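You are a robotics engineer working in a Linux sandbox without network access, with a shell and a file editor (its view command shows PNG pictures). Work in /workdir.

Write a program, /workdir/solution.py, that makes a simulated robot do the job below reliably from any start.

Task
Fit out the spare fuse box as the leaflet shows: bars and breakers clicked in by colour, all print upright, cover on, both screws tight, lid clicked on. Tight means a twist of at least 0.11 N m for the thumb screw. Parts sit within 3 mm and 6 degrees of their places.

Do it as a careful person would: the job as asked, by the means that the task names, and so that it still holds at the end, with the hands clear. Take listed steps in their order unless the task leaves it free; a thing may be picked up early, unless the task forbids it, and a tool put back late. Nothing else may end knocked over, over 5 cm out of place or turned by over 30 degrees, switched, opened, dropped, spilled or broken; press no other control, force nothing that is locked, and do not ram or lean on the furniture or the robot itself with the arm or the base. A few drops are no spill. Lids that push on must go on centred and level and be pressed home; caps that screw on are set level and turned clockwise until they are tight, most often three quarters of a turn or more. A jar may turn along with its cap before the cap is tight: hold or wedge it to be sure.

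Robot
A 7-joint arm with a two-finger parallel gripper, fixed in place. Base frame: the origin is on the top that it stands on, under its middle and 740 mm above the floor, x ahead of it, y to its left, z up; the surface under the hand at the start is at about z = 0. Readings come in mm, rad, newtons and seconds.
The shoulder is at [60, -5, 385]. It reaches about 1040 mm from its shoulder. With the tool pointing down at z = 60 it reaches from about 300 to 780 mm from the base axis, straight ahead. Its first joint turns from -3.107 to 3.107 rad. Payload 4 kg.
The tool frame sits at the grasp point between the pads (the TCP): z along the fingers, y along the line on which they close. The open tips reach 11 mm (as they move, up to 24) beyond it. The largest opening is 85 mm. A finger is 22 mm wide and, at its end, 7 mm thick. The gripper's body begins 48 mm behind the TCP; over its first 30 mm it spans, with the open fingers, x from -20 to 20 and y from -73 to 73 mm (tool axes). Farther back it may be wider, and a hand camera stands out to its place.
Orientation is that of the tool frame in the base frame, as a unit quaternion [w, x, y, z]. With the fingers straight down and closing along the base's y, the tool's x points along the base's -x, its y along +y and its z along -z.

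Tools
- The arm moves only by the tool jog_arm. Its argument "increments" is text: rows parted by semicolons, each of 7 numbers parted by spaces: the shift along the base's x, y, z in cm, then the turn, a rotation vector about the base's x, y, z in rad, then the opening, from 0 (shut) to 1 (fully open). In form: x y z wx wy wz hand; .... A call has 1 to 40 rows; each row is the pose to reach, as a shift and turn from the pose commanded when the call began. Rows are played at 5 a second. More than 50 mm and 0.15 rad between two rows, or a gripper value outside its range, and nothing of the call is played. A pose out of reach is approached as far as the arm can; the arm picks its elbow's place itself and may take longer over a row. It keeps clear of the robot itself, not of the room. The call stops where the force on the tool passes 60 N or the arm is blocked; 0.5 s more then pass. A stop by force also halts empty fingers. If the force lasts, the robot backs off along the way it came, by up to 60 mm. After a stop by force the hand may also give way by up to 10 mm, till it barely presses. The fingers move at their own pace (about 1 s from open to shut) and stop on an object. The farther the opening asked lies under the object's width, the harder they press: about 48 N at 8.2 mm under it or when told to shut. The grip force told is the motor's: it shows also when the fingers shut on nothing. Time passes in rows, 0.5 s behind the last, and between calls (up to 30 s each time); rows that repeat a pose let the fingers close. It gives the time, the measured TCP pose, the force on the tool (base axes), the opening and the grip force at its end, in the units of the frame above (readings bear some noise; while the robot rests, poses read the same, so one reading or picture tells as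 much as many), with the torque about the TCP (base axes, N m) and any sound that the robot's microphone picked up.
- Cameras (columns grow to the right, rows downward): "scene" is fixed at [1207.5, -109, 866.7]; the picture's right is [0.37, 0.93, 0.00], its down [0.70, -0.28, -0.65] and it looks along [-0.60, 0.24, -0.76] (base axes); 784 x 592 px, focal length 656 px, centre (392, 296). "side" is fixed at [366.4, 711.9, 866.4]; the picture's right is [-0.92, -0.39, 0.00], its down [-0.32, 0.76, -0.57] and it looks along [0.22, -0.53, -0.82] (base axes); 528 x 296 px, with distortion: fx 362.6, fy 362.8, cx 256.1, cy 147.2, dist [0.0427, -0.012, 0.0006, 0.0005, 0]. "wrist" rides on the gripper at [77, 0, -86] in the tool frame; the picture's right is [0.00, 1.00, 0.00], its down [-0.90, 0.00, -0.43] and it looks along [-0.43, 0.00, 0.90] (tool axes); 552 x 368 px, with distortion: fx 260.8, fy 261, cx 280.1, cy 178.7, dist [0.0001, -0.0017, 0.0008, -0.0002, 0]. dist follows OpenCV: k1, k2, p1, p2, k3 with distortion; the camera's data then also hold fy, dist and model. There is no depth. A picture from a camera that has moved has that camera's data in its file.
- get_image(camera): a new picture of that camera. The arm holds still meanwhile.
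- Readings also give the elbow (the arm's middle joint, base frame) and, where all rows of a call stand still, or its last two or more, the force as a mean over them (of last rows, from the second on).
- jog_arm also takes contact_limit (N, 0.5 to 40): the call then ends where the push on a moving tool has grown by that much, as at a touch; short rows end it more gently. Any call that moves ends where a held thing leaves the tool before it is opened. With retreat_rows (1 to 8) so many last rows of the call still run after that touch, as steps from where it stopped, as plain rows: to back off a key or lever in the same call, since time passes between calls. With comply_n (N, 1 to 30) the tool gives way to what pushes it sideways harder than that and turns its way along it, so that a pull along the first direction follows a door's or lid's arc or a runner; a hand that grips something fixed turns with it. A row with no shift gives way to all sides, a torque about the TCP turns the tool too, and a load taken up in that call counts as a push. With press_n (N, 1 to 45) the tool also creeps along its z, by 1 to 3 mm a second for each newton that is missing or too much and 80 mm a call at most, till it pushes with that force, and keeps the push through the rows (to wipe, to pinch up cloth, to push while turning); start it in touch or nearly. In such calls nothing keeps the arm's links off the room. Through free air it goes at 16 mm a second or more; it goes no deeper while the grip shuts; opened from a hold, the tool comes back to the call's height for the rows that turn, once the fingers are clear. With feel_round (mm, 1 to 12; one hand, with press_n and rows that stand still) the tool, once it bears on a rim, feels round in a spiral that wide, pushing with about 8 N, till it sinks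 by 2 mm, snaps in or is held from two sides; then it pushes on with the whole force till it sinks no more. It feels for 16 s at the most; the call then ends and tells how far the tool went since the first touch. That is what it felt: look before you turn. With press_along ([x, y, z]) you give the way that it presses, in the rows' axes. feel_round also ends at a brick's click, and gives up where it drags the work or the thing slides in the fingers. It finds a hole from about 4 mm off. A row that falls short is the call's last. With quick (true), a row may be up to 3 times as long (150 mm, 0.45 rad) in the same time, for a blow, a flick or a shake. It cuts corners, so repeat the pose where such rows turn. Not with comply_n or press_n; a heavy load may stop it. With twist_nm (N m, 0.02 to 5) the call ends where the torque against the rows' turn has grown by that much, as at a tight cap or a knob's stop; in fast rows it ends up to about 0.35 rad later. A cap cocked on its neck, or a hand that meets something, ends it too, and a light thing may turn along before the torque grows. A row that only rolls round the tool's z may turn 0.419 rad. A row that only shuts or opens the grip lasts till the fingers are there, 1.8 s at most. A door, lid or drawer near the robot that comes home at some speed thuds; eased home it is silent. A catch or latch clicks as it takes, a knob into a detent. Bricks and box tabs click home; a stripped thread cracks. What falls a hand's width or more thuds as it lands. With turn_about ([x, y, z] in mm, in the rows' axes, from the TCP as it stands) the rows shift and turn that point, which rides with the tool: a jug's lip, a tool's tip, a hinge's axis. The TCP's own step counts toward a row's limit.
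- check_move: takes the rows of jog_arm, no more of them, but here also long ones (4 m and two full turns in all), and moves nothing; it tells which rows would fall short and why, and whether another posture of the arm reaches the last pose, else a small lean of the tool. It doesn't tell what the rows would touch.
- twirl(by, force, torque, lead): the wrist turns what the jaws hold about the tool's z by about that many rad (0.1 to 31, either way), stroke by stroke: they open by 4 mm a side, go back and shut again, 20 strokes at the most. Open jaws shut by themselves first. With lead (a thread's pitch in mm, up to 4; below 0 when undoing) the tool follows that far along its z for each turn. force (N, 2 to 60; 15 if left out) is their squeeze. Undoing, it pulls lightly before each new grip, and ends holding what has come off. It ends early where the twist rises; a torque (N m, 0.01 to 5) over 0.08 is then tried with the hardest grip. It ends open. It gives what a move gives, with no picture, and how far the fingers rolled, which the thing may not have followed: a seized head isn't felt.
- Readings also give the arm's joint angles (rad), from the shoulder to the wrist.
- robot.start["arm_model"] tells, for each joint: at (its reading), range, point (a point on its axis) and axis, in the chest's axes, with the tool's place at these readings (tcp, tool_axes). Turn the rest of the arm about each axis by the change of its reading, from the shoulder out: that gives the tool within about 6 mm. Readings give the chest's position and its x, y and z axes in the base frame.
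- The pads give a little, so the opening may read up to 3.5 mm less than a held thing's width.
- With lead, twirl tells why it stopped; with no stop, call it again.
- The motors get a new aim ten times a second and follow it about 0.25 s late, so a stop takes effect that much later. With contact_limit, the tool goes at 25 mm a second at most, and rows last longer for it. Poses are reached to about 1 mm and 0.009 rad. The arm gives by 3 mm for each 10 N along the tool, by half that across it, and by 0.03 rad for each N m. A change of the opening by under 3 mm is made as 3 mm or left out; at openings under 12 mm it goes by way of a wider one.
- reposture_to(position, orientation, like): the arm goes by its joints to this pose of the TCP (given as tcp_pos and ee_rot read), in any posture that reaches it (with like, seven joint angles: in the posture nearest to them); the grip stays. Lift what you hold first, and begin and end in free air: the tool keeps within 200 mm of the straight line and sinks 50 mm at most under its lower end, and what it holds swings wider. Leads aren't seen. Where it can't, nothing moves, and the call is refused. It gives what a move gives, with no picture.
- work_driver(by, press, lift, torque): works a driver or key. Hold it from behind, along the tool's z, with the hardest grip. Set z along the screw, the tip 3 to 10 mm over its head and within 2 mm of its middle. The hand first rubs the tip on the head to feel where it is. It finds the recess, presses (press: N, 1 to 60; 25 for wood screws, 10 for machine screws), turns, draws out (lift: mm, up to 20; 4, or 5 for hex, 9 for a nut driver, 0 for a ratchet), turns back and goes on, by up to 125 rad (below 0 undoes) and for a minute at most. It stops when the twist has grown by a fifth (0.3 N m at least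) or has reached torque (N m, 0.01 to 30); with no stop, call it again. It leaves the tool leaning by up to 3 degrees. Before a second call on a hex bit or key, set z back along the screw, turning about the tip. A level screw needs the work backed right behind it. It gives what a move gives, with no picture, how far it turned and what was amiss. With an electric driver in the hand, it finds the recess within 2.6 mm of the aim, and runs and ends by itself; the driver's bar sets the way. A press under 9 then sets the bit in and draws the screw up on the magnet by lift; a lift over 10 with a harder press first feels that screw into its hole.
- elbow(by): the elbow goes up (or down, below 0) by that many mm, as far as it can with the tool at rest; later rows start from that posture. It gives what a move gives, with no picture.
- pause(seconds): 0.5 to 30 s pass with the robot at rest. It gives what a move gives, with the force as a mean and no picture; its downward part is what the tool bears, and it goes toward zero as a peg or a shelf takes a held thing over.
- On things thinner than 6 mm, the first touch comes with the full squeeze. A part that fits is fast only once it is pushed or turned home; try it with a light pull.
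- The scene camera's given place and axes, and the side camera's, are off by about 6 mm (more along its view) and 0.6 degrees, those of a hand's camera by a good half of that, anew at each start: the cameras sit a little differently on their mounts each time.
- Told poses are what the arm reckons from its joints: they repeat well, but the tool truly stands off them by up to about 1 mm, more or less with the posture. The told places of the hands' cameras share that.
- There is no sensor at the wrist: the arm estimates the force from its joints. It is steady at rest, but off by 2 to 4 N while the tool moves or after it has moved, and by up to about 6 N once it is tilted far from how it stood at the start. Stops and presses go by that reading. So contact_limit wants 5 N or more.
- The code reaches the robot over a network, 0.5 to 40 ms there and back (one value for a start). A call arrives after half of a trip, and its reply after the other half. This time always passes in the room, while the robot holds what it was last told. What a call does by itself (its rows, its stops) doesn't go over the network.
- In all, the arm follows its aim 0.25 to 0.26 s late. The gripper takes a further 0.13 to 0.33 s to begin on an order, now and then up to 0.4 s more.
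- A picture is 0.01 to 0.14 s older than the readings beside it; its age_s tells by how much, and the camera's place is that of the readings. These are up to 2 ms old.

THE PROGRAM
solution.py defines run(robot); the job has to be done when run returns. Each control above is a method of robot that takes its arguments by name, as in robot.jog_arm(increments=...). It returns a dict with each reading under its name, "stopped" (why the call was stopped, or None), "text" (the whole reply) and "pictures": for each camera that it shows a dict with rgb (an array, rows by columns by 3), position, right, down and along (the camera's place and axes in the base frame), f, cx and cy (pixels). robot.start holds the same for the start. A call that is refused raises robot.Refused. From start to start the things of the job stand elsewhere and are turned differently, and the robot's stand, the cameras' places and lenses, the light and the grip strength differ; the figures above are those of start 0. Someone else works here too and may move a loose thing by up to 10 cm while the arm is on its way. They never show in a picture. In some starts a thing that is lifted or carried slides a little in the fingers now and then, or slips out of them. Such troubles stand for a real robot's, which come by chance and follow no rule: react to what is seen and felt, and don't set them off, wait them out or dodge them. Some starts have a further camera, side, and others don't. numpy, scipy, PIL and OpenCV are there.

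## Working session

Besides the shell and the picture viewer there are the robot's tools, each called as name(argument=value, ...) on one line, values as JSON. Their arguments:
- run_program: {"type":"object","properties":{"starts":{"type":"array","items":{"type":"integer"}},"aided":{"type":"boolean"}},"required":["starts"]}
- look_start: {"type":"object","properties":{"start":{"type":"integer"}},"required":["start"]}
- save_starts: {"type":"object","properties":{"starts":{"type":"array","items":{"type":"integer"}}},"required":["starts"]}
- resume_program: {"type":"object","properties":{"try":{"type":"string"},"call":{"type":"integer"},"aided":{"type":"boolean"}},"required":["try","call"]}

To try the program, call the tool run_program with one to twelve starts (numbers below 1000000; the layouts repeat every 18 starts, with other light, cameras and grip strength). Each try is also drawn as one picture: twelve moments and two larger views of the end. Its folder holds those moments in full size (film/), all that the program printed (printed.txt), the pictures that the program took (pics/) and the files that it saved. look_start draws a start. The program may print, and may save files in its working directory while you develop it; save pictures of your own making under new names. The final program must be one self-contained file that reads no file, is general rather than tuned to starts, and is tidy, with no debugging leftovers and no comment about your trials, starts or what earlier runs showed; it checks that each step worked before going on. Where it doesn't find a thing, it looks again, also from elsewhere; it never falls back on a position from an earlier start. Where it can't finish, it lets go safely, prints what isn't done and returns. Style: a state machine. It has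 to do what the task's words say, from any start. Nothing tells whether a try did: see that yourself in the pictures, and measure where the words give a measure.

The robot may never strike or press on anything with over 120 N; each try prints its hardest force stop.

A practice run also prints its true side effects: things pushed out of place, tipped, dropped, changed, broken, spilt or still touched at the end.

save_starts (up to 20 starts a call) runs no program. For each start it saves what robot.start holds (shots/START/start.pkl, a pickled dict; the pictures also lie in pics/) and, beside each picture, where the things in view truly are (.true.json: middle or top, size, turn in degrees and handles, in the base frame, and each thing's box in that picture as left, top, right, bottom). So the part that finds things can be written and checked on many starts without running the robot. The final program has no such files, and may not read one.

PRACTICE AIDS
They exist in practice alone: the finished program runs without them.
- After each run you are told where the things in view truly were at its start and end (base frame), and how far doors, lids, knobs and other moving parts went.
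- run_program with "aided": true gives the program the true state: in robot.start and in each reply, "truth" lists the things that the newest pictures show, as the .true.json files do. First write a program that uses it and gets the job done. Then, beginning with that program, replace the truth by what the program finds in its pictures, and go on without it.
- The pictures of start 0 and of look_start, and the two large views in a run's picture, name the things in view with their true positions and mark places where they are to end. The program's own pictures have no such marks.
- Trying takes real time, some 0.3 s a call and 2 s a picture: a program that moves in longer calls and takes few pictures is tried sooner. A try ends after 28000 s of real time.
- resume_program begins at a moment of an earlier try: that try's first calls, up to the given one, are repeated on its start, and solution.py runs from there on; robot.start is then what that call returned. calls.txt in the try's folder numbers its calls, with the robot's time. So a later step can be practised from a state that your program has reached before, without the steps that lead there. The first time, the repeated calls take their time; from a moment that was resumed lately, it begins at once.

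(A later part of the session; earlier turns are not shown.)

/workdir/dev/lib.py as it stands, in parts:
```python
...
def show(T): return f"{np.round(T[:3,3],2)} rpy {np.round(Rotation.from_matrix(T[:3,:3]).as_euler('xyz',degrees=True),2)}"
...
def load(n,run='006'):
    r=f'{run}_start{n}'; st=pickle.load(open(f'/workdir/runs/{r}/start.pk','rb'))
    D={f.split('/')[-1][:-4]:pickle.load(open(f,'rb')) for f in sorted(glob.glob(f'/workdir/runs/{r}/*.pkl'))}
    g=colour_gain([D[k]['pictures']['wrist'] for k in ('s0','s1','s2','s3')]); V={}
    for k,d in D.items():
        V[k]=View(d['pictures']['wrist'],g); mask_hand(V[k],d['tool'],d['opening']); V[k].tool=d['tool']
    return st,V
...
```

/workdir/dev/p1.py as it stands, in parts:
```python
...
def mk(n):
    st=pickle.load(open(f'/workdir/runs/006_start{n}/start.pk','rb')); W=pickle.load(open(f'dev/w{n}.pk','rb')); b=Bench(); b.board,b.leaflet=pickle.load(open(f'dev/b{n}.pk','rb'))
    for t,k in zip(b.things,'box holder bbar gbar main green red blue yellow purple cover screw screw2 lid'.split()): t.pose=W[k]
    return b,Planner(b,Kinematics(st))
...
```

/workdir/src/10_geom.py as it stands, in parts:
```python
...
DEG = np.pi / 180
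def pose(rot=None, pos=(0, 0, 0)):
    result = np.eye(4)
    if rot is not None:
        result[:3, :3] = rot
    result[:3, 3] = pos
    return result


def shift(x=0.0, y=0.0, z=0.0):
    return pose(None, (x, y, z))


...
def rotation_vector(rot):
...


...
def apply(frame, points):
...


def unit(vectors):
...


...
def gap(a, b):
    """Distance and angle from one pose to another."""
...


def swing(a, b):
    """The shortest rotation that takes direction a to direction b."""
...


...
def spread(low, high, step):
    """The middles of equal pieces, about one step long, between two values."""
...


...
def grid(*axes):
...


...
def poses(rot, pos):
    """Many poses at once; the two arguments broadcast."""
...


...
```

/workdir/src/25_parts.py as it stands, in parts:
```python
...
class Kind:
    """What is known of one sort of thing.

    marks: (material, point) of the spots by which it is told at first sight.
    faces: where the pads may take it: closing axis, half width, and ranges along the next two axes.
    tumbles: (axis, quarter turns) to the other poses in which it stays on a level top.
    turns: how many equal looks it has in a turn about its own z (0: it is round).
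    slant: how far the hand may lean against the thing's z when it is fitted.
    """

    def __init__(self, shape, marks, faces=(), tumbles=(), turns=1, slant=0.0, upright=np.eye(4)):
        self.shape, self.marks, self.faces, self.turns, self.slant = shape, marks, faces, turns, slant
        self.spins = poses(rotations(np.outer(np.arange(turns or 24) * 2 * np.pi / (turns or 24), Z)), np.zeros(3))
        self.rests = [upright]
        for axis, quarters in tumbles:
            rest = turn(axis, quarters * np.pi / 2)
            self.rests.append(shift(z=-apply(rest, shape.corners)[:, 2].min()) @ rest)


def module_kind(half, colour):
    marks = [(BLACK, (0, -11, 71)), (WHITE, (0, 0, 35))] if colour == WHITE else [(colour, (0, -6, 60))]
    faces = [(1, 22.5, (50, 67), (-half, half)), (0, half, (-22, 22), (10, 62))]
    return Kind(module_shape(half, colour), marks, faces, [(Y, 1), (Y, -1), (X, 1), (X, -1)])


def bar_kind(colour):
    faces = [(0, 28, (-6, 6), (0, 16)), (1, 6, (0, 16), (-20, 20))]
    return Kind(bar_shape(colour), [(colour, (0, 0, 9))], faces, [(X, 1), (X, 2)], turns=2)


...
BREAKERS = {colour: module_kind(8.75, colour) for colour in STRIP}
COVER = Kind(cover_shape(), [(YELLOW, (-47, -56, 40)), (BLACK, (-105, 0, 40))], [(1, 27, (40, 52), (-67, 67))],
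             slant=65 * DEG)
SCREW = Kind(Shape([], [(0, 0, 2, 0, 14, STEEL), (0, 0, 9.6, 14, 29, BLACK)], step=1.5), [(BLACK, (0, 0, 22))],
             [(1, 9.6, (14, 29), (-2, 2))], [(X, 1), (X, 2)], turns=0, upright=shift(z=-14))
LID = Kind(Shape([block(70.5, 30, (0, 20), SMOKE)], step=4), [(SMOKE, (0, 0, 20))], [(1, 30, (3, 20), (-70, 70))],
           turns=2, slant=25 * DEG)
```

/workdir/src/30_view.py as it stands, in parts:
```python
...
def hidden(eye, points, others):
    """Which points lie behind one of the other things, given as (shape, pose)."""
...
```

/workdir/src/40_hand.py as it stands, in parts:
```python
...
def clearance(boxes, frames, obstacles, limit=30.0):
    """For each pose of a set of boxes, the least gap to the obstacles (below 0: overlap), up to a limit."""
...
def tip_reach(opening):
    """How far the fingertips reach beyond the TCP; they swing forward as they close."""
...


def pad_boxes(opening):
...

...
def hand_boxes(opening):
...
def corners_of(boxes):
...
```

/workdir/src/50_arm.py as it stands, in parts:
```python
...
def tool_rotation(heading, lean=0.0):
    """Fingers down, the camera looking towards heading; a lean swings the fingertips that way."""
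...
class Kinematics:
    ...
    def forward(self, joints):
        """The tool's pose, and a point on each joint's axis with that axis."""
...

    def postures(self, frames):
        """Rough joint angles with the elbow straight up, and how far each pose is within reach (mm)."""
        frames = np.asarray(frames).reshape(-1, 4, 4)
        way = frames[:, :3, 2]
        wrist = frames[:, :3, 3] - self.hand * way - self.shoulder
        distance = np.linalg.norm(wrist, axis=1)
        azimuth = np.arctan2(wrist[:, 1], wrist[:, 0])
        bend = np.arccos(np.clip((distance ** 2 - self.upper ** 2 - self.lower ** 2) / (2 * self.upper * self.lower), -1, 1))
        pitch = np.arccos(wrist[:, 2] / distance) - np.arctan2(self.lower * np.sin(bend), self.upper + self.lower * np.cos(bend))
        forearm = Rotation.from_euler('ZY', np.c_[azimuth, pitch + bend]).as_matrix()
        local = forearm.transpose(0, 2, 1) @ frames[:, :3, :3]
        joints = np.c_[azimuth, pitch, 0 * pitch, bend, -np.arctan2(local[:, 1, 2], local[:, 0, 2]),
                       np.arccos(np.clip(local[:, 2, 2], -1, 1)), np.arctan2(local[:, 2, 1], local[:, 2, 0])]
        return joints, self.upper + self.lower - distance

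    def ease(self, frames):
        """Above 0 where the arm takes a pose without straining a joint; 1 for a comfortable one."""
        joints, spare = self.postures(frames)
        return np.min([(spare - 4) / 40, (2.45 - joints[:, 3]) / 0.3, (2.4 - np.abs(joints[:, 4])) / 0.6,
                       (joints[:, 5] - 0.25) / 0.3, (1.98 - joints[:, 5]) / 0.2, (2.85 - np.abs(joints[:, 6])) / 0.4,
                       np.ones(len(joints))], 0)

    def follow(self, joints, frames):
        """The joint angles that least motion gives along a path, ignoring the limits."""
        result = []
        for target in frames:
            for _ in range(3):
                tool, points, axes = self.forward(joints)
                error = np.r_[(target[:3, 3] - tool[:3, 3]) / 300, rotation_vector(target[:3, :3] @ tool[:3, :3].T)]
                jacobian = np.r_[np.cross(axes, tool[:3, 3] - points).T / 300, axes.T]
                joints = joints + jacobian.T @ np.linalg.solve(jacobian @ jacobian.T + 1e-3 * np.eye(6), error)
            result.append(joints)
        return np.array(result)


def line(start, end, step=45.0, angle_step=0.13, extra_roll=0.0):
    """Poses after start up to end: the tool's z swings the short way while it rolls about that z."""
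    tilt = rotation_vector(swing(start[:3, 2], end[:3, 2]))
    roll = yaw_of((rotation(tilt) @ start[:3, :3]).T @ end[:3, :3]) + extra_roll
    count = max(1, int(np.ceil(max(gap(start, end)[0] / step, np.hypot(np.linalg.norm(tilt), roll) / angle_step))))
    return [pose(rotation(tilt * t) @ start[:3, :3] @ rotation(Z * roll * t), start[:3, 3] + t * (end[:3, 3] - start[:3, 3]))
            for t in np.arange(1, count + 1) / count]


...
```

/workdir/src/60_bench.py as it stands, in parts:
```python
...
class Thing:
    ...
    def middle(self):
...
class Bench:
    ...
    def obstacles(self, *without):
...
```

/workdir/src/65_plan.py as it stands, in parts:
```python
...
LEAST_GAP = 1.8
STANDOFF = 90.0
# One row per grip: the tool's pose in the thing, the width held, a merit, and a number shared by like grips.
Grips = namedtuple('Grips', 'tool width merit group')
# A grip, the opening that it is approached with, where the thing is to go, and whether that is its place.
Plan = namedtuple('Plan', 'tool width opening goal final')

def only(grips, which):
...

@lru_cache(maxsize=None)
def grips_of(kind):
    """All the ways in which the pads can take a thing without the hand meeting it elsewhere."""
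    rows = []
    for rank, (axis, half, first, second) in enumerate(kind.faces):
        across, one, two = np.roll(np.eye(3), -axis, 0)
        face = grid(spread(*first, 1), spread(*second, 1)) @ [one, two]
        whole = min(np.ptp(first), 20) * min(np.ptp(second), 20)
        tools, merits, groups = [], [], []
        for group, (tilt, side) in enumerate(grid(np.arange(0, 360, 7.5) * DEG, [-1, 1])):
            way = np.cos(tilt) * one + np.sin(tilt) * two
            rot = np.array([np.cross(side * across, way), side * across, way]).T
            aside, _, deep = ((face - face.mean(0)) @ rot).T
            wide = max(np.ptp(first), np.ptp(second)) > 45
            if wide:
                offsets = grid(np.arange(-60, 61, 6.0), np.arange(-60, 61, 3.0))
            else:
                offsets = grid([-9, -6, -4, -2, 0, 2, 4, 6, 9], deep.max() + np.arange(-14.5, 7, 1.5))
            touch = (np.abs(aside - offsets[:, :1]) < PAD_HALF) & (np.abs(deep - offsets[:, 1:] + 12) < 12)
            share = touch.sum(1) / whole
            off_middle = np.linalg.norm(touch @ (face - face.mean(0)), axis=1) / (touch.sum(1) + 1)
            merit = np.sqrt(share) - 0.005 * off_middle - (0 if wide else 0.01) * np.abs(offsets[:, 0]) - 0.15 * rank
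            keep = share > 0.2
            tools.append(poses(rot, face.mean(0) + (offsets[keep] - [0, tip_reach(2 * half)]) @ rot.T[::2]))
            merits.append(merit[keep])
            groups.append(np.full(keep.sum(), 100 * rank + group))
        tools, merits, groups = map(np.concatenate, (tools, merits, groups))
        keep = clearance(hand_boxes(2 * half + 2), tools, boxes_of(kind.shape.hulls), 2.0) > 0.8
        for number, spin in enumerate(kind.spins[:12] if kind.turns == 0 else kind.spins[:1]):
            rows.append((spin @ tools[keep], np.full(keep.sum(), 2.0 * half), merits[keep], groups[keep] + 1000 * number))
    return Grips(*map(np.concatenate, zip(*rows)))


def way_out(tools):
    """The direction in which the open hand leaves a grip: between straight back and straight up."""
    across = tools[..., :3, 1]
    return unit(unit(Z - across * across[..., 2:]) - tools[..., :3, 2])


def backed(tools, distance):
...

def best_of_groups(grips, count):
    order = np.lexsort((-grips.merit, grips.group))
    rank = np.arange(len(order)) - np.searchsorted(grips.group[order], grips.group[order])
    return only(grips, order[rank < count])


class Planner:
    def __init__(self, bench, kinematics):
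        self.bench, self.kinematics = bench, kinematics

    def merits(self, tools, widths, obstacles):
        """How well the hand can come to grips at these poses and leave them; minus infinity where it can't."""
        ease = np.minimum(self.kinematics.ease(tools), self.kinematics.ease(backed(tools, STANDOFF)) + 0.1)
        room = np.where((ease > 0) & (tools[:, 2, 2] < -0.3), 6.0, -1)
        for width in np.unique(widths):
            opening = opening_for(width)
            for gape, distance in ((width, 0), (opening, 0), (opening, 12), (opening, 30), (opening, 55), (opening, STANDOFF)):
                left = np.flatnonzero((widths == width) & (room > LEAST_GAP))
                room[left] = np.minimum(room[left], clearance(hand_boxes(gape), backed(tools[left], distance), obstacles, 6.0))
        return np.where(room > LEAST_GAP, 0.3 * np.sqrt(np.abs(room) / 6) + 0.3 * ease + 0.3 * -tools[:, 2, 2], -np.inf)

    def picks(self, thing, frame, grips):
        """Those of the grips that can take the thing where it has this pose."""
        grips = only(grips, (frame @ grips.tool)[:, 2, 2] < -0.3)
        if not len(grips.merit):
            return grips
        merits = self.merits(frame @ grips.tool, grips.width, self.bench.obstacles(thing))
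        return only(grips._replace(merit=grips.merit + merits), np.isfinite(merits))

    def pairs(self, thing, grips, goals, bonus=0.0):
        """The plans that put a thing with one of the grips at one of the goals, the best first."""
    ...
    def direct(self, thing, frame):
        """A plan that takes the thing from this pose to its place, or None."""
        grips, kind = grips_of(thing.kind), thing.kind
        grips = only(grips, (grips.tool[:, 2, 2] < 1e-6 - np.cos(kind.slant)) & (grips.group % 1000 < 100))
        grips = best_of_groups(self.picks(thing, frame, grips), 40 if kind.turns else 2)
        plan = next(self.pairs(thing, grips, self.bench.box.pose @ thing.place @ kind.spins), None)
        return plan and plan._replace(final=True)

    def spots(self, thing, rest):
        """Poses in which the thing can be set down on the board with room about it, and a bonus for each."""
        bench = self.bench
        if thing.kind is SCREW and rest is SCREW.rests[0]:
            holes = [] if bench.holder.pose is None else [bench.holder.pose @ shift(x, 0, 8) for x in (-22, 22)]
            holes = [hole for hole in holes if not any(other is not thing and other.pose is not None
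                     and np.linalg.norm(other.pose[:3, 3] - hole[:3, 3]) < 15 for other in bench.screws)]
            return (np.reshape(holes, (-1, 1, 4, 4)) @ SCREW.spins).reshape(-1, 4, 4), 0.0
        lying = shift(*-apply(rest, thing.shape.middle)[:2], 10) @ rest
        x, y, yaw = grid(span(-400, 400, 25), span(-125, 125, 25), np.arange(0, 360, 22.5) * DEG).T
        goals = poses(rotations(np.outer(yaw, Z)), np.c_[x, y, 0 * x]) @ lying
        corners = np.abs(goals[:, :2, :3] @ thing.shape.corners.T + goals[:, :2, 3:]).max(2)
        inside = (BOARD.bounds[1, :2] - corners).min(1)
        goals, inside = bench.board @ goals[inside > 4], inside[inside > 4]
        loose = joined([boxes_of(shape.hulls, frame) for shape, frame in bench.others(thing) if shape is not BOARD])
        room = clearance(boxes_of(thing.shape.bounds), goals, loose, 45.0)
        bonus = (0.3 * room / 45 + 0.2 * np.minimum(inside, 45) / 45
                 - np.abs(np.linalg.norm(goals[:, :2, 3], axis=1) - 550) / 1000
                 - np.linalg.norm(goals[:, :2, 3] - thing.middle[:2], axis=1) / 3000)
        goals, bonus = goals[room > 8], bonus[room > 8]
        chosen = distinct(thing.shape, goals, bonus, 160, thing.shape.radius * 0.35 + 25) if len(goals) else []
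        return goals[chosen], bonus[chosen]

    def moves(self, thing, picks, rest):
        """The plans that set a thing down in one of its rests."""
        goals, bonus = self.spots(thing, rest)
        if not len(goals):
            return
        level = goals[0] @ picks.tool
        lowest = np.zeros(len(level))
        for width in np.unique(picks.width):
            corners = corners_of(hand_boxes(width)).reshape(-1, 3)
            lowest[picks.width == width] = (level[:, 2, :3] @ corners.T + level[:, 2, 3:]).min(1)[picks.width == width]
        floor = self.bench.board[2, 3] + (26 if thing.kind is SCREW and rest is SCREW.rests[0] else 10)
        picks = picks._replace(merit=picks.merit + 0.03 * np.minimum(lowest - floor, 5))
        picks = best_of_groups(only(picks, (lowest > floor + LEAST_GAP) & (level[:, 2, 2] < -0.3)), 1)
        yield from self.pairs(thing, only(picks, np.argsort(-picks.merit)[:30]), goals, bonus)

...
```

```bash
cd /workdir && python3 - <<'E'
s=open('src/25_parts.py').read()
s=s.replace("faces: where the pads may take it: closing axis, half width, and ranges along the next two axes.","faces: where the pads may take it: the closing axis, and the ranges along it and the next two axes.")
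s=s.replace("[(1, 22.5, (50, 67), (-half, half)), (0, half, (-22, 22), (10, 62))]","[(1, (-22.5, 22.5), (50, 67), (-half, half)), (0, (-half, half), (-22, 22), (10, 62))]")
s=s.replace("[(0, 28, (-6, 6), (0, 16)), (1, 6, (0, 16), (-20, 20))]","[(0, (-28, 28), (-6, 6), (0, 16)), (1, (-6, 6), (0, 16), (-20, 20)), (2, (0, 22.3), (-20, 20), (-4, 4))]")
s=s.replace("[(1, 27, (40, 52), (-67, 67))],\n             slant","\n             [(1, (-27, 27), (40, 52), (-67, 67))], slant").replace("], \n","],\n").replace("[(1, 9.6, (14, 29)","[(1, (-9.6, 9.6), (14, 29)").replace("[(1, 30, (3, 20), (-70, 70))],\n           turns","\n           [(1, (-30, 30), (3, 20), (-70, 70))], turns").replace("], \n","],\n")
open('src/25_parts.py','w').write(s)
s=open('src/65_plan.py').read()
s=s.replace("for rank, (axis, half, first, second) in enumerate(kind.faces):","for rank, (axis, (low, high), first, second) in enumerate(kind.faces):")
s=s.replace("face = grid(spread(*first, 1), spread(*second, 1)) @ [one, two]","face = grid([(low + high) / 2], spread(*first, 1), spread(*second, 1)) @ [across, one, two]\n        width = float(high - low)")
s=s.replace("tip_reach(2 * half)","tip_reach(width)").replace("hand_boxes(2 * half + 2)","hand_boxes(width + 2)").replace("np.full(keep.sum(), 2.0 * half)","np.full(keep.sum(), width)").replace("- 0.15 * rank","- 0.15 * (rank > 0)")
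s=s.replace("return np.where(room > LEAST_GAP, 0.3 * np.sqrt(np.abs(room) / 6) + 0.3 * ease + 0.3 * -tools[:, 2, 2], -np.inf)","lean = np.arccos(np.clip(-tools[:, 2, 2], -1, 1))\n        return np.where(room > LEAST_GAP, 0.3 * np.sqrt(np.abs(room) / 6) + 0.3 * ease - 0.25 * lean ** 2, -np.inf)")
s+='''
    def viewpoint(self, point, distance, tool, camera, load, unlike=()):
        """A pose near the tool's that has a point in clear view, from another side than some eyes; or None."""
        heading, lean = grid(np.arange(0, 360, 15) * DEG, np.array([-25, -12, 0, 15, 30, 45]) * DEG).T
        rot = np.array([tool_rotation(*angles) for angles in zip(heading, lean)])
        eyes = point - distance * rot @ unit(camera[:3, 2] - 0.08 * camera[:3, 1])
        tools = poses(rot, eyes - rot @ camera[:3, 3])
        ease = self.kinematics.ease(tools)
        cost = np.array([gap(tool, other)[1] for other in tools]) * 0.3 + 0.6 * np.abs(lean + 0.1) - ease
        for eye in unlike:
            cost += 3 * np.maximum(0.5 - np.arccos(np.clip(unit(eyes - point) @ unit(eye - point), -1, 1)), 0)
        usable = (ease > 0.1) & (clearance(load, tools, self.bench.obstacles(), 25.0) >= 25)
        others = [(shape, frame) for shape, frame in self.bench.others()
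                  if np.linalg.norm(apply(frame, shape.middle) - point) > 20]
        for index in np.flatnonzero(usable):
            cost[index] += 2 * hidden(eyes[index], point[None] + 5 * Z, others)[0]
        return tools[np.where(usable, cost, np.inf).argmin()] if usable.any() else None

    def route(self, start, joints, target, load, obstacles, onward=()):
        """Poses that lead up, across and down to the target and let the arm go on from there; or None."""
        best = (np.inf, None)
        hub = self.hub()
        for number, vias in enumerate(([], [upright(start), upright(target)], [upright(start), hub, upright(target)])):
            for extra_roll in (0, 2 * np.pi, -2 * np.pi):
                for height in range(20, 400, 20):
                    stops = [raised(frame, height) for frame in [start] + vias + [target]]
                    legs = list(zip(stops, stops[1:], [0] * (len(stops) // 2 - 1) + [extra_roll, 0, 0]))
                    cruise = stops[:1] + [frame for a, b, roll in legs for frame in line(a, b, 15, 0.1, roll)]
                    if clearance(load, cruise, obstacles, 16.0).min() >= 16 and (self.bench.leaflet is not None or height > 300):
                        break
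                else:
                    continue
                path = [frame for a, b, roll in [(start, stops[0], 0)] + legs + [(stops[-1], target, 0)]
                        if max(gap(a, b)[0], 100 * gap(a, b)[1], abs(roll)) > 0.5 for frame in line(a, b, extra_roll=roll) + [b]]
                strain = self.kinematics.strain(joints, path + list(onward))
                if strain + 0.02 * len(path) < best[0]:
                    best = (strain + 0.02 * len(path), path or [target])
                if strain < 0.3:
                    return best[1]
        return best[1]

    def hub(self):
        """An easy pose over the board."""
        place = self.bench.board[:2, 3] * 560 / np.linalg.norm(self.bench.board[:2, 3])
        return pose(tool_rotation(np.arctan2(-place[1], -place[0])), np.r_[place, 150])
'''
s=s.replace('''def best_of_groups''','''def raised(frame, height):
    return shift(z=max(0, height - frame[2, 3])) @ frame


def upright(tool):
    return pose(swing(tool[:3, 2], -Z) @ tool[:3, :3], tool[:3, 3])


def best_of_groups''').replace("for number, vias in enumerate(([], [upright(start), upright(target)], [upright(start), hub, upright(target)])):","for vias in ([], [upright(start), upright(target)], [upright(start), hub, upright(target)]):")
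open('src/65_plan.py','w').write(s)

s=open('src/50_arm.py').read()
a=s.index('    def postures'); b=s.index('def line(')
s=s[:a]+'''    def postures(self, frames):
        """Rough joint angles with the elbow straight up, and how far each pose is within reach (mm)."""
        frames = np.asarray(frames).reshape(-1, 4, 4)
        way = frames[:, :3, 2]
        wrist = frames[:, :3, 3] - self.hand * way - self.shoulder
        distance = np.linalg.norm(wrist, axis=1)
        azimuth = np.arctan2(wrist[:, 1], wrist[:, 0])
        bend = np.arccos(np.clip((distance ** 2 - self.upper ** 2 - self.lower ** 2) / (2 * self.upper * self.lower), -1, 1))
        pitch = np.arccos(wrist[:, 2] / distance) - np.arctan2(self.lower * np.sin(bend), self.upper + self.lower * np.cos(bend))
        forearm = Rotation.from_euler('ZY', np.c_[azimuth, pitch + bend]).as_matrix()
        local = forearm.transpose(0, 2, 1) @ frames[:, :3, :3]
        side = np.where(local[:, 0, 2] < -0.5 * np.abs(local[:, 1, 2]), -1, 1)
        joints = np.c_[azimuth, pitch, 0 * pitch, bend, -np.arctan2(side * local[:, 1, 2], side * local[:, 0, 2]),
                       side * np.arccos(np.clip(local[:, 2, 2], -1, 1)), np.arctan2(side * local[:, 2, 1], side * local[:, 2, 0])]
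        return joints, self.upper + self.lower - distance

    def ease(self, frames):
        """Above 0 where the arm takes a pose without straining a joint; 1 for a comfortable one."""
        joints, spare = self.postures(frames)
        return np.min([(spare - 4) / 40, (2.48 - joints[:, 3]) / 0.3, (1.98 - np.abs(joints[:, 5])) / 0.2,
                       (2.85 - np.abs(joints[:, 6])) / 0.4, 0.5 + np.abs(joints[:, 5]) + 0.3 * joints[:, 5],
                       np.ones(len(joints))], 0)

    def strain(self, joints, frames):
        """How near its limits the least joint motion along a path leads the arm; infinite if past them."""
        worst = 0.0
        for target in frames:
            for _ in range(3):
                tool, points, axes = self.forward(joints)
                error = np.r_[(target[:3, 3] - tool[:3, 3]) / 300, rotation_vector(target[:3, :3] @ tool[:3, :3].T)]
                jacobian = np.r_[np.cross(axes, tool[:3, 3] - points).T / 300, axes.T]
                joints = joints + jacobian.T @ np.linalg.solve(jacobian @ jacobian.T + 1e-3 * np.eye(6), error)
            spare = np.minimum(joints - self.limits[:, 0], self.limits[:, 1] - joints).min()
            if spare < 0.04 or np.linalg.norm(error) > 0.03:
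                return np.inf
            worst = max(worst, 1 - spare / 0.2)
        return worst + max(0, abs(joints[2]) - 0.4) + max(0, abs(joints[4]) - 1.8)


'''+s[b:]
open('src/50_arm.py','w').write(s)
E
export OMP_NUM_THREADS=1 OPENBLAS_NUM_THREADS=1; (python3 dev/p1.py 0 1 3 4 7 >/tmp/a & python3 dev/p1.py 9 10 14 16 17 >/tmp/b; wait); cat /tmp/a /tmp/b; python3 -c "
import pickle;print(pickle.load(open('runs/006_start0/start.pk','rb'))['arm_model']['range'])"
```

```text
35938 0.5; 35938 0.5; 10418 1.6; 17042 1.7; 17042 1.8; 17042 1.7; 17042 1.8; 17042 1.8; 1512 1.3; 104616 0.1; 14978 1.5; 
 0  |blue 3>0(2s) 23>68 0>0 |green 19>68 0>0 |main 0>0 23>67 0>0 |green |red |blue |yellow |purple |cover 15>15x11 |left NONE |right 1>0 |lid 0>0x-0
 1  |blue 56>37 0>0 |green 15>68 0>0 |main 14>67 0>0 |green |red |blue |yellow |purple |cover 30>30x10 |left NONE |right NONE |lid 7>7x2
 3  |blue NONE |green 21>60 0>0 |main 22>67 0>0 |green |red |blue |yellow |purple |cover 30>30x38 |left NONE |right NONE |lid 8>8x1
 4  |blue NONE |green 27>60 0>0 |main 37>52 0>0 |green |red |blue |yellow |purple |cover 30>30x-10 |left NONE |right 5>0 |lid 0>0x-0
 7  |blue 31>60 0>0 |green 13>7(2s) 30>60 0>0 |main 9>0 60>30 0>0 |green |red |blue |yellow |purple |cover 15>15x11 |left 2>0 |right NONE |lid 0>0x-035938 0.5; 35938 0.5; 10418 1.5; 17042 1.4; 17042 1.5; 17042 1.5; 17042 1.5; 17042 1.5; 1512 1.1; 104616 0.1; 14978 1.3; 
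 9  |blue 25>68 0>0 |green 48>37 0>0 |main 22>67 0>0 |green |red |blue |yellow |purple |cover 52>53x21 |left NONE |right NONE |lid 22>23x51
 10  |blue 52>37 0>0 |green 14>52 23>68 0>0 |main 45>45 0>0 |green |red |blue |yellow |purple |cover 23>23x27 |left NONE |right NONE |lid 0>0x-0
 14  |blue 51>7 0>0 |green 33>60 0>0 |main 22>67 0>0 |green |red |blue |yellow |purple |cover 15>15x11 |left NONE |right NONE |lid 0>0x-0
 16  |blue 0>0 |green 35>52 0>0 |main 21>60 0>0 |green |red |blue |yellow |purple |cover 15>15x11 |left NONE |right NONE |lid 15>15x3
 17  |blue NONE |green 15>7(2s) 30>60 0>0 |main 1>0 |green |red |blue |yellow |purple |cover 30>30x10 |left NONE |right NONE |lid 15>15x3[[-3.05433, 3.05433], [-2.19911, 2.19911], [-3.05433, 3.05433], [0.03491, 2.53073], [-3.05433, 3.05433], [-2.04204, 2.04204], [-3.05433, 3.05433]]
```

```bash
cd /workdir && python3 - <<'E'
s=open('src/65_plan.py').read()
s=s.replace('''        grips = best_of_groups(self.picks(thing, frame, grips), 40 if kind.turns else 2)
        plan = next(self.pairs(thing, grips, self.bench.box.pose @ thing.place @ kind.spins), None)
''','''        goals, obstacles = self.bench.box.pose @ thing.place @ kind.spins, self.bench.obstacles(thing)
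        room = [clearance(pad_boxes(grips.width[0]), goal @ grips.tool, obstacles, 4.0) for goal in goals[:2]]
        grips = only(grips, np.max(room, 0) > LEAST_GAP)
        grips = best_of_groups(self.picks(thing, frame, grips), 40 if kind.turns else 3)
        plan = next(self.pairs(thing, grips, goals), None)
''')
open('src/65_plan.py','w').write(s)
E
cat > /tmp/d.py <<'E'
exec(open('/workdir/dev/p1.py').read().split("if __name__")[0])
for n in (3,4,17):
    b,P=mk(n); s=b.bars[0]; print(show(s.pose),np.linalg.norm(s.middle[:2])); g=grips_of(s.kind); T=s.pose@g.tool
    ok=T[:,2,2]<-.3; e=P.kinematics.ease(T); e2=P.kinematics.ease(backed(T,90))
    print([(r,(ok&(g.group//100==r)).sum(),(ok&(e>0)&(g.group//100==r)).sum(),(ok&(e>0)&(e2>-.1)&(g.group//100==r)).sum()) for r in range(3)])
    p=P.picks(s,s.pose,g); print(len(p.merit),np.unique(p.group))
    for rest in s.kind.rests: print(len(list(P.moves(s,p,rest))))
E
python3 /tmp/d.py; python3 dev/p1.py 1 9 | cut -c130-
```

```text
[796.79 -77.25  16.21] rpy [86.66  0.14 71.94] 811.395839238266
[(0, np.int64(4538), np.int64(1515), np.int64(1515)), (1, np.int64(0), np.int64(0), np.int64(0)), (2, np.int64(4706), np.int64(1124), np.int64(1124))]
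715 [ 34  36  38  40  41  42  43  44  45  46  48 274 275 276 277 278 279 280 281 282 283]
0
65
15
[740.41  27.72  23.02] rpy [158.93   9.9  131.69] 745.1643223641074
[(0, np.int64(4394), np.int64(2294), np.int64(2141)), (1, np.int64(5082), np.int64(2242), np.int64(2143)), (2, np.int64(2354), np.int64(0), np.int64(0))]
499 [ 16  18  20  22  23  24  25  26  27  28  29  30  31  32  33  34  35 100 101 102 103 104 192 194 195]
0
3
114
[726.35 -49.21  16.66] rpy [ 92.95  -0.32 -79.24] 717.2505054733301
[(0, np.int64(4538), np.int64(1721), np.int64(1695)), (1, np.int64(0), np.int64(0), np.int64(0)), (2, np.int64(4706), np.int64(3510), np.int64(3506))]
1052 [ 45  47  49  50  51  52  53  54  55  56  57  59 262 264 265 266 267 268 269 270 271 272 273 274 275 276 277 278 279 280 281 282 283 285 287 289]
0
69
0

0(6s) 30>60(2s) 0>0 |lid 7>7x2
>0 |right NONE |lid 22>23x51
```

```bash
cd /workdir && python3 - <<'E'
s=open('src/65_plan.py').read()
a=s.index('    def picks('); b=s.index('    def spots(')
s=s[:a]+'''    def table(self, thing, grips, frames):
        """The merit of the hand's pose for each pose of the thing and each grip."""
        tools = (np.reshape(frames, (-1, 1, 4, 4)) @ grips.tool).reshape(-1, 4, 4)
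        merits = self.merits(tools, np.tile(grips.width, len(frames)), self.bench.obstacles(thing))
        return merits.reshape(len(frames), len(grips.width))

    def usable(self, thing, grips, frames):
        """Those of the grips that work in one of these poses of the thing, with that merit added."""
        merits = self.table(thing, grips, frames).max(0)
        return only(grips._replace(merit=grips.merit + merits), np.isfinite(merits))

    def pair(self, thing, grips, goals, bonus, final):
        """The best plan that puts the thing with one of the grips at one of the goals, or None."""
        merits = self.table(thing, grips, goals) + grips.merit + np.reshape(bonus, (-1, 1))
        if not np.isfinite(merits).any():
            return None
        goal, grip = np.unravel_index(merits.argmax(), merits.shape)
        return Plan(grips.tool[grip], grips.width[grip], goals[goal], final)

'''+s[b:]
a=s.index('    def moves('); b=s.index('    def viewpoint(')
s=s[:a]+'''    def set_down(self, thing, rest, onward):
        """A plan that sets the thing down in one of its rests, where one of the onward grips can take it."""
        grips = self.usable(thing, only(grips_of(thing.kind), clears(thing.kind, rest)), [thing.pose])
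        if not len(grips.merit) or not len(onward.merit):
            return None
        goals, bonus = self.spots(thing, rest)
        if not len(goals):
            return None
        onward = best_few(onward, 12)
        bonus = bonus + (self.table(thing, onward, goals) + onward.merit).max(1)
        return self.pair(thing, best_few(grips, 30), goals, bonus, False)

    def plan(self, thing):
        """The next move of a thing: to its place, else to stand upright, else to lie where it can be stood up."""
        kind, grips = thing.kind, grips_of(thing.kind)
        goals = self.bench.box.pose @ thing.place @ kind.spins
        final = only(grips, (grips.tool[:, 2, 2] < 1e-6 - np.cos(kind.slant)) & (grips.group % 1000 < 100))
        final = only(final, np.isfinite(self.table(thing, final, goals[::1 if kind.turns else 6]).max(0)))
        plan = self.pair(thing, best_of_groups(self.usable(thing, final, [thing.pose]), 40 if kind.turns else 3), goals, 0, True)
        plan = plan or self.set_down(thing, 0, final)
        for rest in range(1, len(kind.rests)):
            plan = plan or self.set_down(thing, rest, only(grips, clears(kind, rest) & clears(kind, 0)))
        return plan

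'''+s[b:]
s=s.replace("if thing.kind is SCREW and rest is SCREW.rests[0]:","if thing.kind is SCREW and rest == 0:").replace("lying = shift(*-apply(rest, thing.shape.middle)[:2], 10) @ rest","lying = shift(*-apply(thing.kind.rests[rest], thing.shape.middle)[:2], 10) @ thing.kind.rests[rest]")
s=s.replace("shift(x, 0, 8) for x","shift(x, 0, 2 + SCREW_DROP) for x").replace("STANDOFF = 90.0\n","STANDOFF = 90.0\nSCREW_DROP = 5.0        # a screw is let go this far before it is down in the holder\n")
s=s.replace("""# A grip, the opening that it is approached with, where the thing is to go, and whether that is its place.
Plan = namedtuple('Plan', 'tool width opening goal final')""","""# A grip, where the thing is to go with it, and whether that is its place.
Plan = namedtuple('Plan', 'tool width goal final')""")
s=s.replace('''def way_out(''','''@lru_cache(maxsize=None)
def clears(kind, rest):
    """Which of the grips keep the hand above the level top on which the thing is set down."""
    grips = grips_of(kind)
    tools = shift(z=SCREW_DROP * (kind is SCREW and rest == 0)) @ kind.rests[rest] @ grips.tool
    result = tools[:, 2, 2] < -0.3
    for width in np.unique(grips.width):
        which = np.flatnonzero(result & (grips.width == width))
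        corners = corners_of(hand_boxes(width)).reshape(-1, 3)
        result[which] = (tools[which, 2, :3] @ corners.T + tools[which, 2, 3:]).min(1) > LEAST_GAP
    return result


def way_out(''')
s=s.replace('''class Planner:''','''def best_few(grips, count):
    grips = best_of_groups(grips, 1)
    return only(grips, np.argsort(-grips.merit)[:count])


class Planner:''')
s=s.replace('''        ease = np.minimum(self.kinematics.ease(tools), self.kinematics.ease(backed(tools, STANDOFF)) + 0.1)
        room = np.where((ease > 0) & (tools[:, 2, 2] < -0.3), 6.0, -1)
''','''        ease, down = np.zeros(len(tools)), tools[:, 2, 2] < -0.3
        if down.any():
            ease[down] = np.minimum(*(self.kinematics.ease(backed(tools[down], distance)) for distance in (0, STANDOFF)))
        room = np.where(ease > 0, 6.0, -1)
''')
open('src/65_plan.py','w').write(s)
E
export OMP_NUM_THREADS=1 OPENBLAS_NUM_THREADS=1; (python3 dev/p1.py 0 1 3 4 7 >/tmp/a & python3 dev/p1.py 9 10 14 16 17 >/tmp/b; wait); cat /tmp/a /tmp/b | sed 's/|green |red |blue |yellow |purple//' | grep -v '^3593'
```

```text
 0  |blue 3>0 52>37 0>0 |green 19>68 0>0 |main 0>0 60>30 0>0  |cover 15>15x11 |left 9>8(3s) 0>0(3s) 0>0(3s) 0>0(3s) |right 1>0 |lid 0>0x-0
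 1  |blue 56>37 0>0 |green 15>68 0>0 |main 14>67 0>0  |cover 30>30x10 |left 37>60 0>0 |right 17>0(3s) 30>60 0>0 |lid 7>7x2
 3  |blue 11>7 53>38 0>0 |green 13>67 0>0 |main 22>67 0>0  |cover 23>22x72 |left 15>0(2s) 23>68 0>0 |right 22>67 0>0 |lid 8>8x1
 4  |blue NONE |green 27>60 0>0 |main 37>52 0>0  |cover 30>30x-10 |left 41>45 47>45 0>0 |right 5>0 |lid 0>0x-0
 7  |blue 31>60 0>0 |green 13>8 52>38 0>0 |main 9>0 60>30 0>0  |cover 15>15x11 |left 2>0 |right 6>0(2s) 45>45 0>0 |lid 0>0x-035938 0.5; 35938 0.5; 10418 1.6; 17042 1.6; 17042 1.6; 17042 1.5; 17042 1.5; 17042 1.5; 1512 1.1; 104616 0.1; 14978 1.3; 
 9  |blue 25>68 0>0 |green 48>37 0>0 |main 22>67 0>0  |cover 52>53x21 |left 28>67 0>0 |right NONE |lid 22>23x51
 10  |blue 52>37 0>0 |green NONE |main 45>45 0>0  |cover 23>23x27 |left 26>60 0>0 |right 9>8(2s) 45>45 0>0 |lid 0>0x-0
 14  |blue 43>15 0>0 |green 33>60 0>0 |main 22>67 0>0  |cover 15>15x11 |left NONE |right 25>22(2s) 45>45 0>0 |lid 0>0x-0
 16  |blue 0>0 |green 35>52 0>0 |main 21>60 0>0  |cover 15>15x11 |left NONE |right 10>7(2s) 45>45 0>0 |lid 15>15x3
 17  |blue 3>0 53>37 0>0 |green 15>7 53>37 0>0 |main 1>0  |cover 30>30x10 |left 15>15(2s) 23>68 0>0 |right 22>30 23>68 0>0 |lid 15>15x3
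```

```bash
cd /workdir; ls -la src dev | head -80; wc -l src/*.py
```

```text
dev:
total 17556
drwxr-xr-x  2 agent agent     4096 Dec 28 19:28 .
drwxr-xr-x 10 agent agent     4096 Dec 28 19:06 ..
-rw-r--r--  1 agent agent      440 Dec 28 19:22 b0.pk
-rw-r--r--  1 agent agent      440 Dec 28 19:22 b1.pk
-rw-r--r--  1 agent agent      440 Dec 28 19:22 b10.pk
-rw-r--r--  1 agent agent      440 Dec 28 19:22 b14.pk
-rw-r--r--  1 agent agent      440 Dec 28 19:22 b16.pk
-rw-r--r--  1 agent agent      440 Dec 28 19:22 b17.pk
-rw-r--r--  1 agent agent      440 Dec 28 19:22 b3.pk
-rw-r--r--  1 agent agent      440 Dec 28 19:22 b4.pk
-rw-r--r--  1 agent agent      440 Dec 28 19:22 b7.pk
-rw-r--r--  1 agent agent      440 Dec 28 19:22 b9.pk
-rw-r--r--  1 agent agent     2101 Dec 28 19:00 ba.py
-rw-r--r--  1 agent agent     4031 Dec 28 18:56 base0.py
-rwxr-xr-x  1 agent agent       90 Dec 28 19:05 build.sh
-rw-r--r--  1 agent agent      715 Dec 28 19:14 c1.py
-rw-r--r--  1 agent agent      579 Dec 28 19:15 c2.py
-rw-r--r--  1 agent agent      948 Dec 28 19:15 c3.py
-rw-r--r--  1 agent agent      652 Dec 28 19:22 c4.py
-rw-r--r--  1 agent agent     2012 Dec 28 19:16 c5.py
-rw-r--r--  1 agent agent     1286 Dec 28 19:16 c6.py
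-rw-r--r--  1 agent agent      821 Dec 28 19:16 c7.py
-rw-r--r--  1 agent agent     1427 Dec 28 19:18 c8.py
-rw-r--r--  1 agent agent      728 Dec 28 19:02 col.py
-rw-r--r--  1 agent agent      896 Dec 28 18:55 e1.py
-rw-r--r--  1 agent agent     1468 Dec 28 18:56 e2.py
-rw-r--r--  1 agent agent     2141 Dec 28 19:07 e3.py
-rw-r--r--  1 agent agent      982 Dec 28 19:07 h1.py
-rw-r--r--  1 agent agent      314 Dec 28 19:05 k1.py
-rw-r--r--  1 agent agent     5754 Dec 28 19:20 lib.py
-rw-r--r--  1 agent agent     1943 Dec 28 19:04 m1.py
-rw-r--r--  1 agent agent      617 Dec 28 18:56 mont.py
-rw-r--r--  1 agent agent     1742 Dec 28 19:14 mounts.pk
-rw-r--r--  1 agent agent     1242 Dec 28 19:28 p1.py
-rw-r--r--  1 agent agent      895 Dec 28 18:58 pk.py
-rw-r--r--  1 agent agent      923 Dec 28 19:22 s1.py
-rw-r--r--  1 agent agent     1328 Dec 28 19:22 s2.py
-rw-r--r--  1 agent agent 17750498 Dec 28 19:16 samples.pk
-rw-r--r--  1 agent agent     3034 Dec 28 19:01 tri.py
-rw-r--r--  1 agent agent     2468 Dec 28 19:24 w0.pk
-rw-r--r--  1 agent agent     2468 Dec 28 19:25 w1.pk
-rw-r--r--  1 agent agent     2468 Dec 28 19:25 w10.pk
-rw-r--r--  1 agent agent     2468 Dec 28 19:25 w14.pk
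-rw-r--r--  1 agent agent     2468 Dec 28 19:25 w16.pk
-rw-r--r--  1 agent agent     2468 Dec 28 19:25 w17.pk
-rw-r--r--  1 agent agent     2468 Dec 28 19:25 w3.pk
-rw-r--r--  1 agent agent     2468 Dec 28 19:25 w4.pk
-rw-r--r--  1 agent agent     2468 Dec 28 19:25 w7.pk
-rw-r--r--  1 agent agent     2468 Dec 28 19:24 w9.pk
-rw-r--r--  1 agent agent    22940 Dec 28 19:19 worlds.pk

src:
total 96
drwxr-xr-x  2 agent agent  4096 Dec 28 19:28 .
drwxr-xr-x 10 agent agent  4096 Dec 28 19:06 ..
-rw-r--r--  1 agent agent  3264 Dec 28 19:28 10_geom.py
-rw-r--r--  1 agent agent  8835 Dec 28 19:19 20_shapes.py
-rw-r--r--  1 agent agent  4913 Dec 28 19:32 25_parts.py
-rw-r--r--  1 agent agent 14032 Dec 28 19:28 30_view.py
-rw-r--r--  1 agent agent 10683 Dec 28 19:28 35_search.py
-rw-r--r--  1 agent agent  5395 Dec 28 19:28 40_hand.py
-rw-r--r--  1 agent agent  6748 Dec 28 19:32 50_arm.py
-rw-r--r--  1 agent agent  3274 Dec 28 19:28 60_bench.py
-rw-r--r--  1 agent agent 12855 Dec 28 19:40 65_plan.py
  113 src/10_geom.py
  164 src/20_shapes.py
   93 src/25_parts.py
  269 src/30_view.py
  187 src/35_search.py
  116 src/40_hand.py
  135 src/50_arm.py
   70 src/60_bench.py
  227 src/65_plan.py
 1374 total
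```

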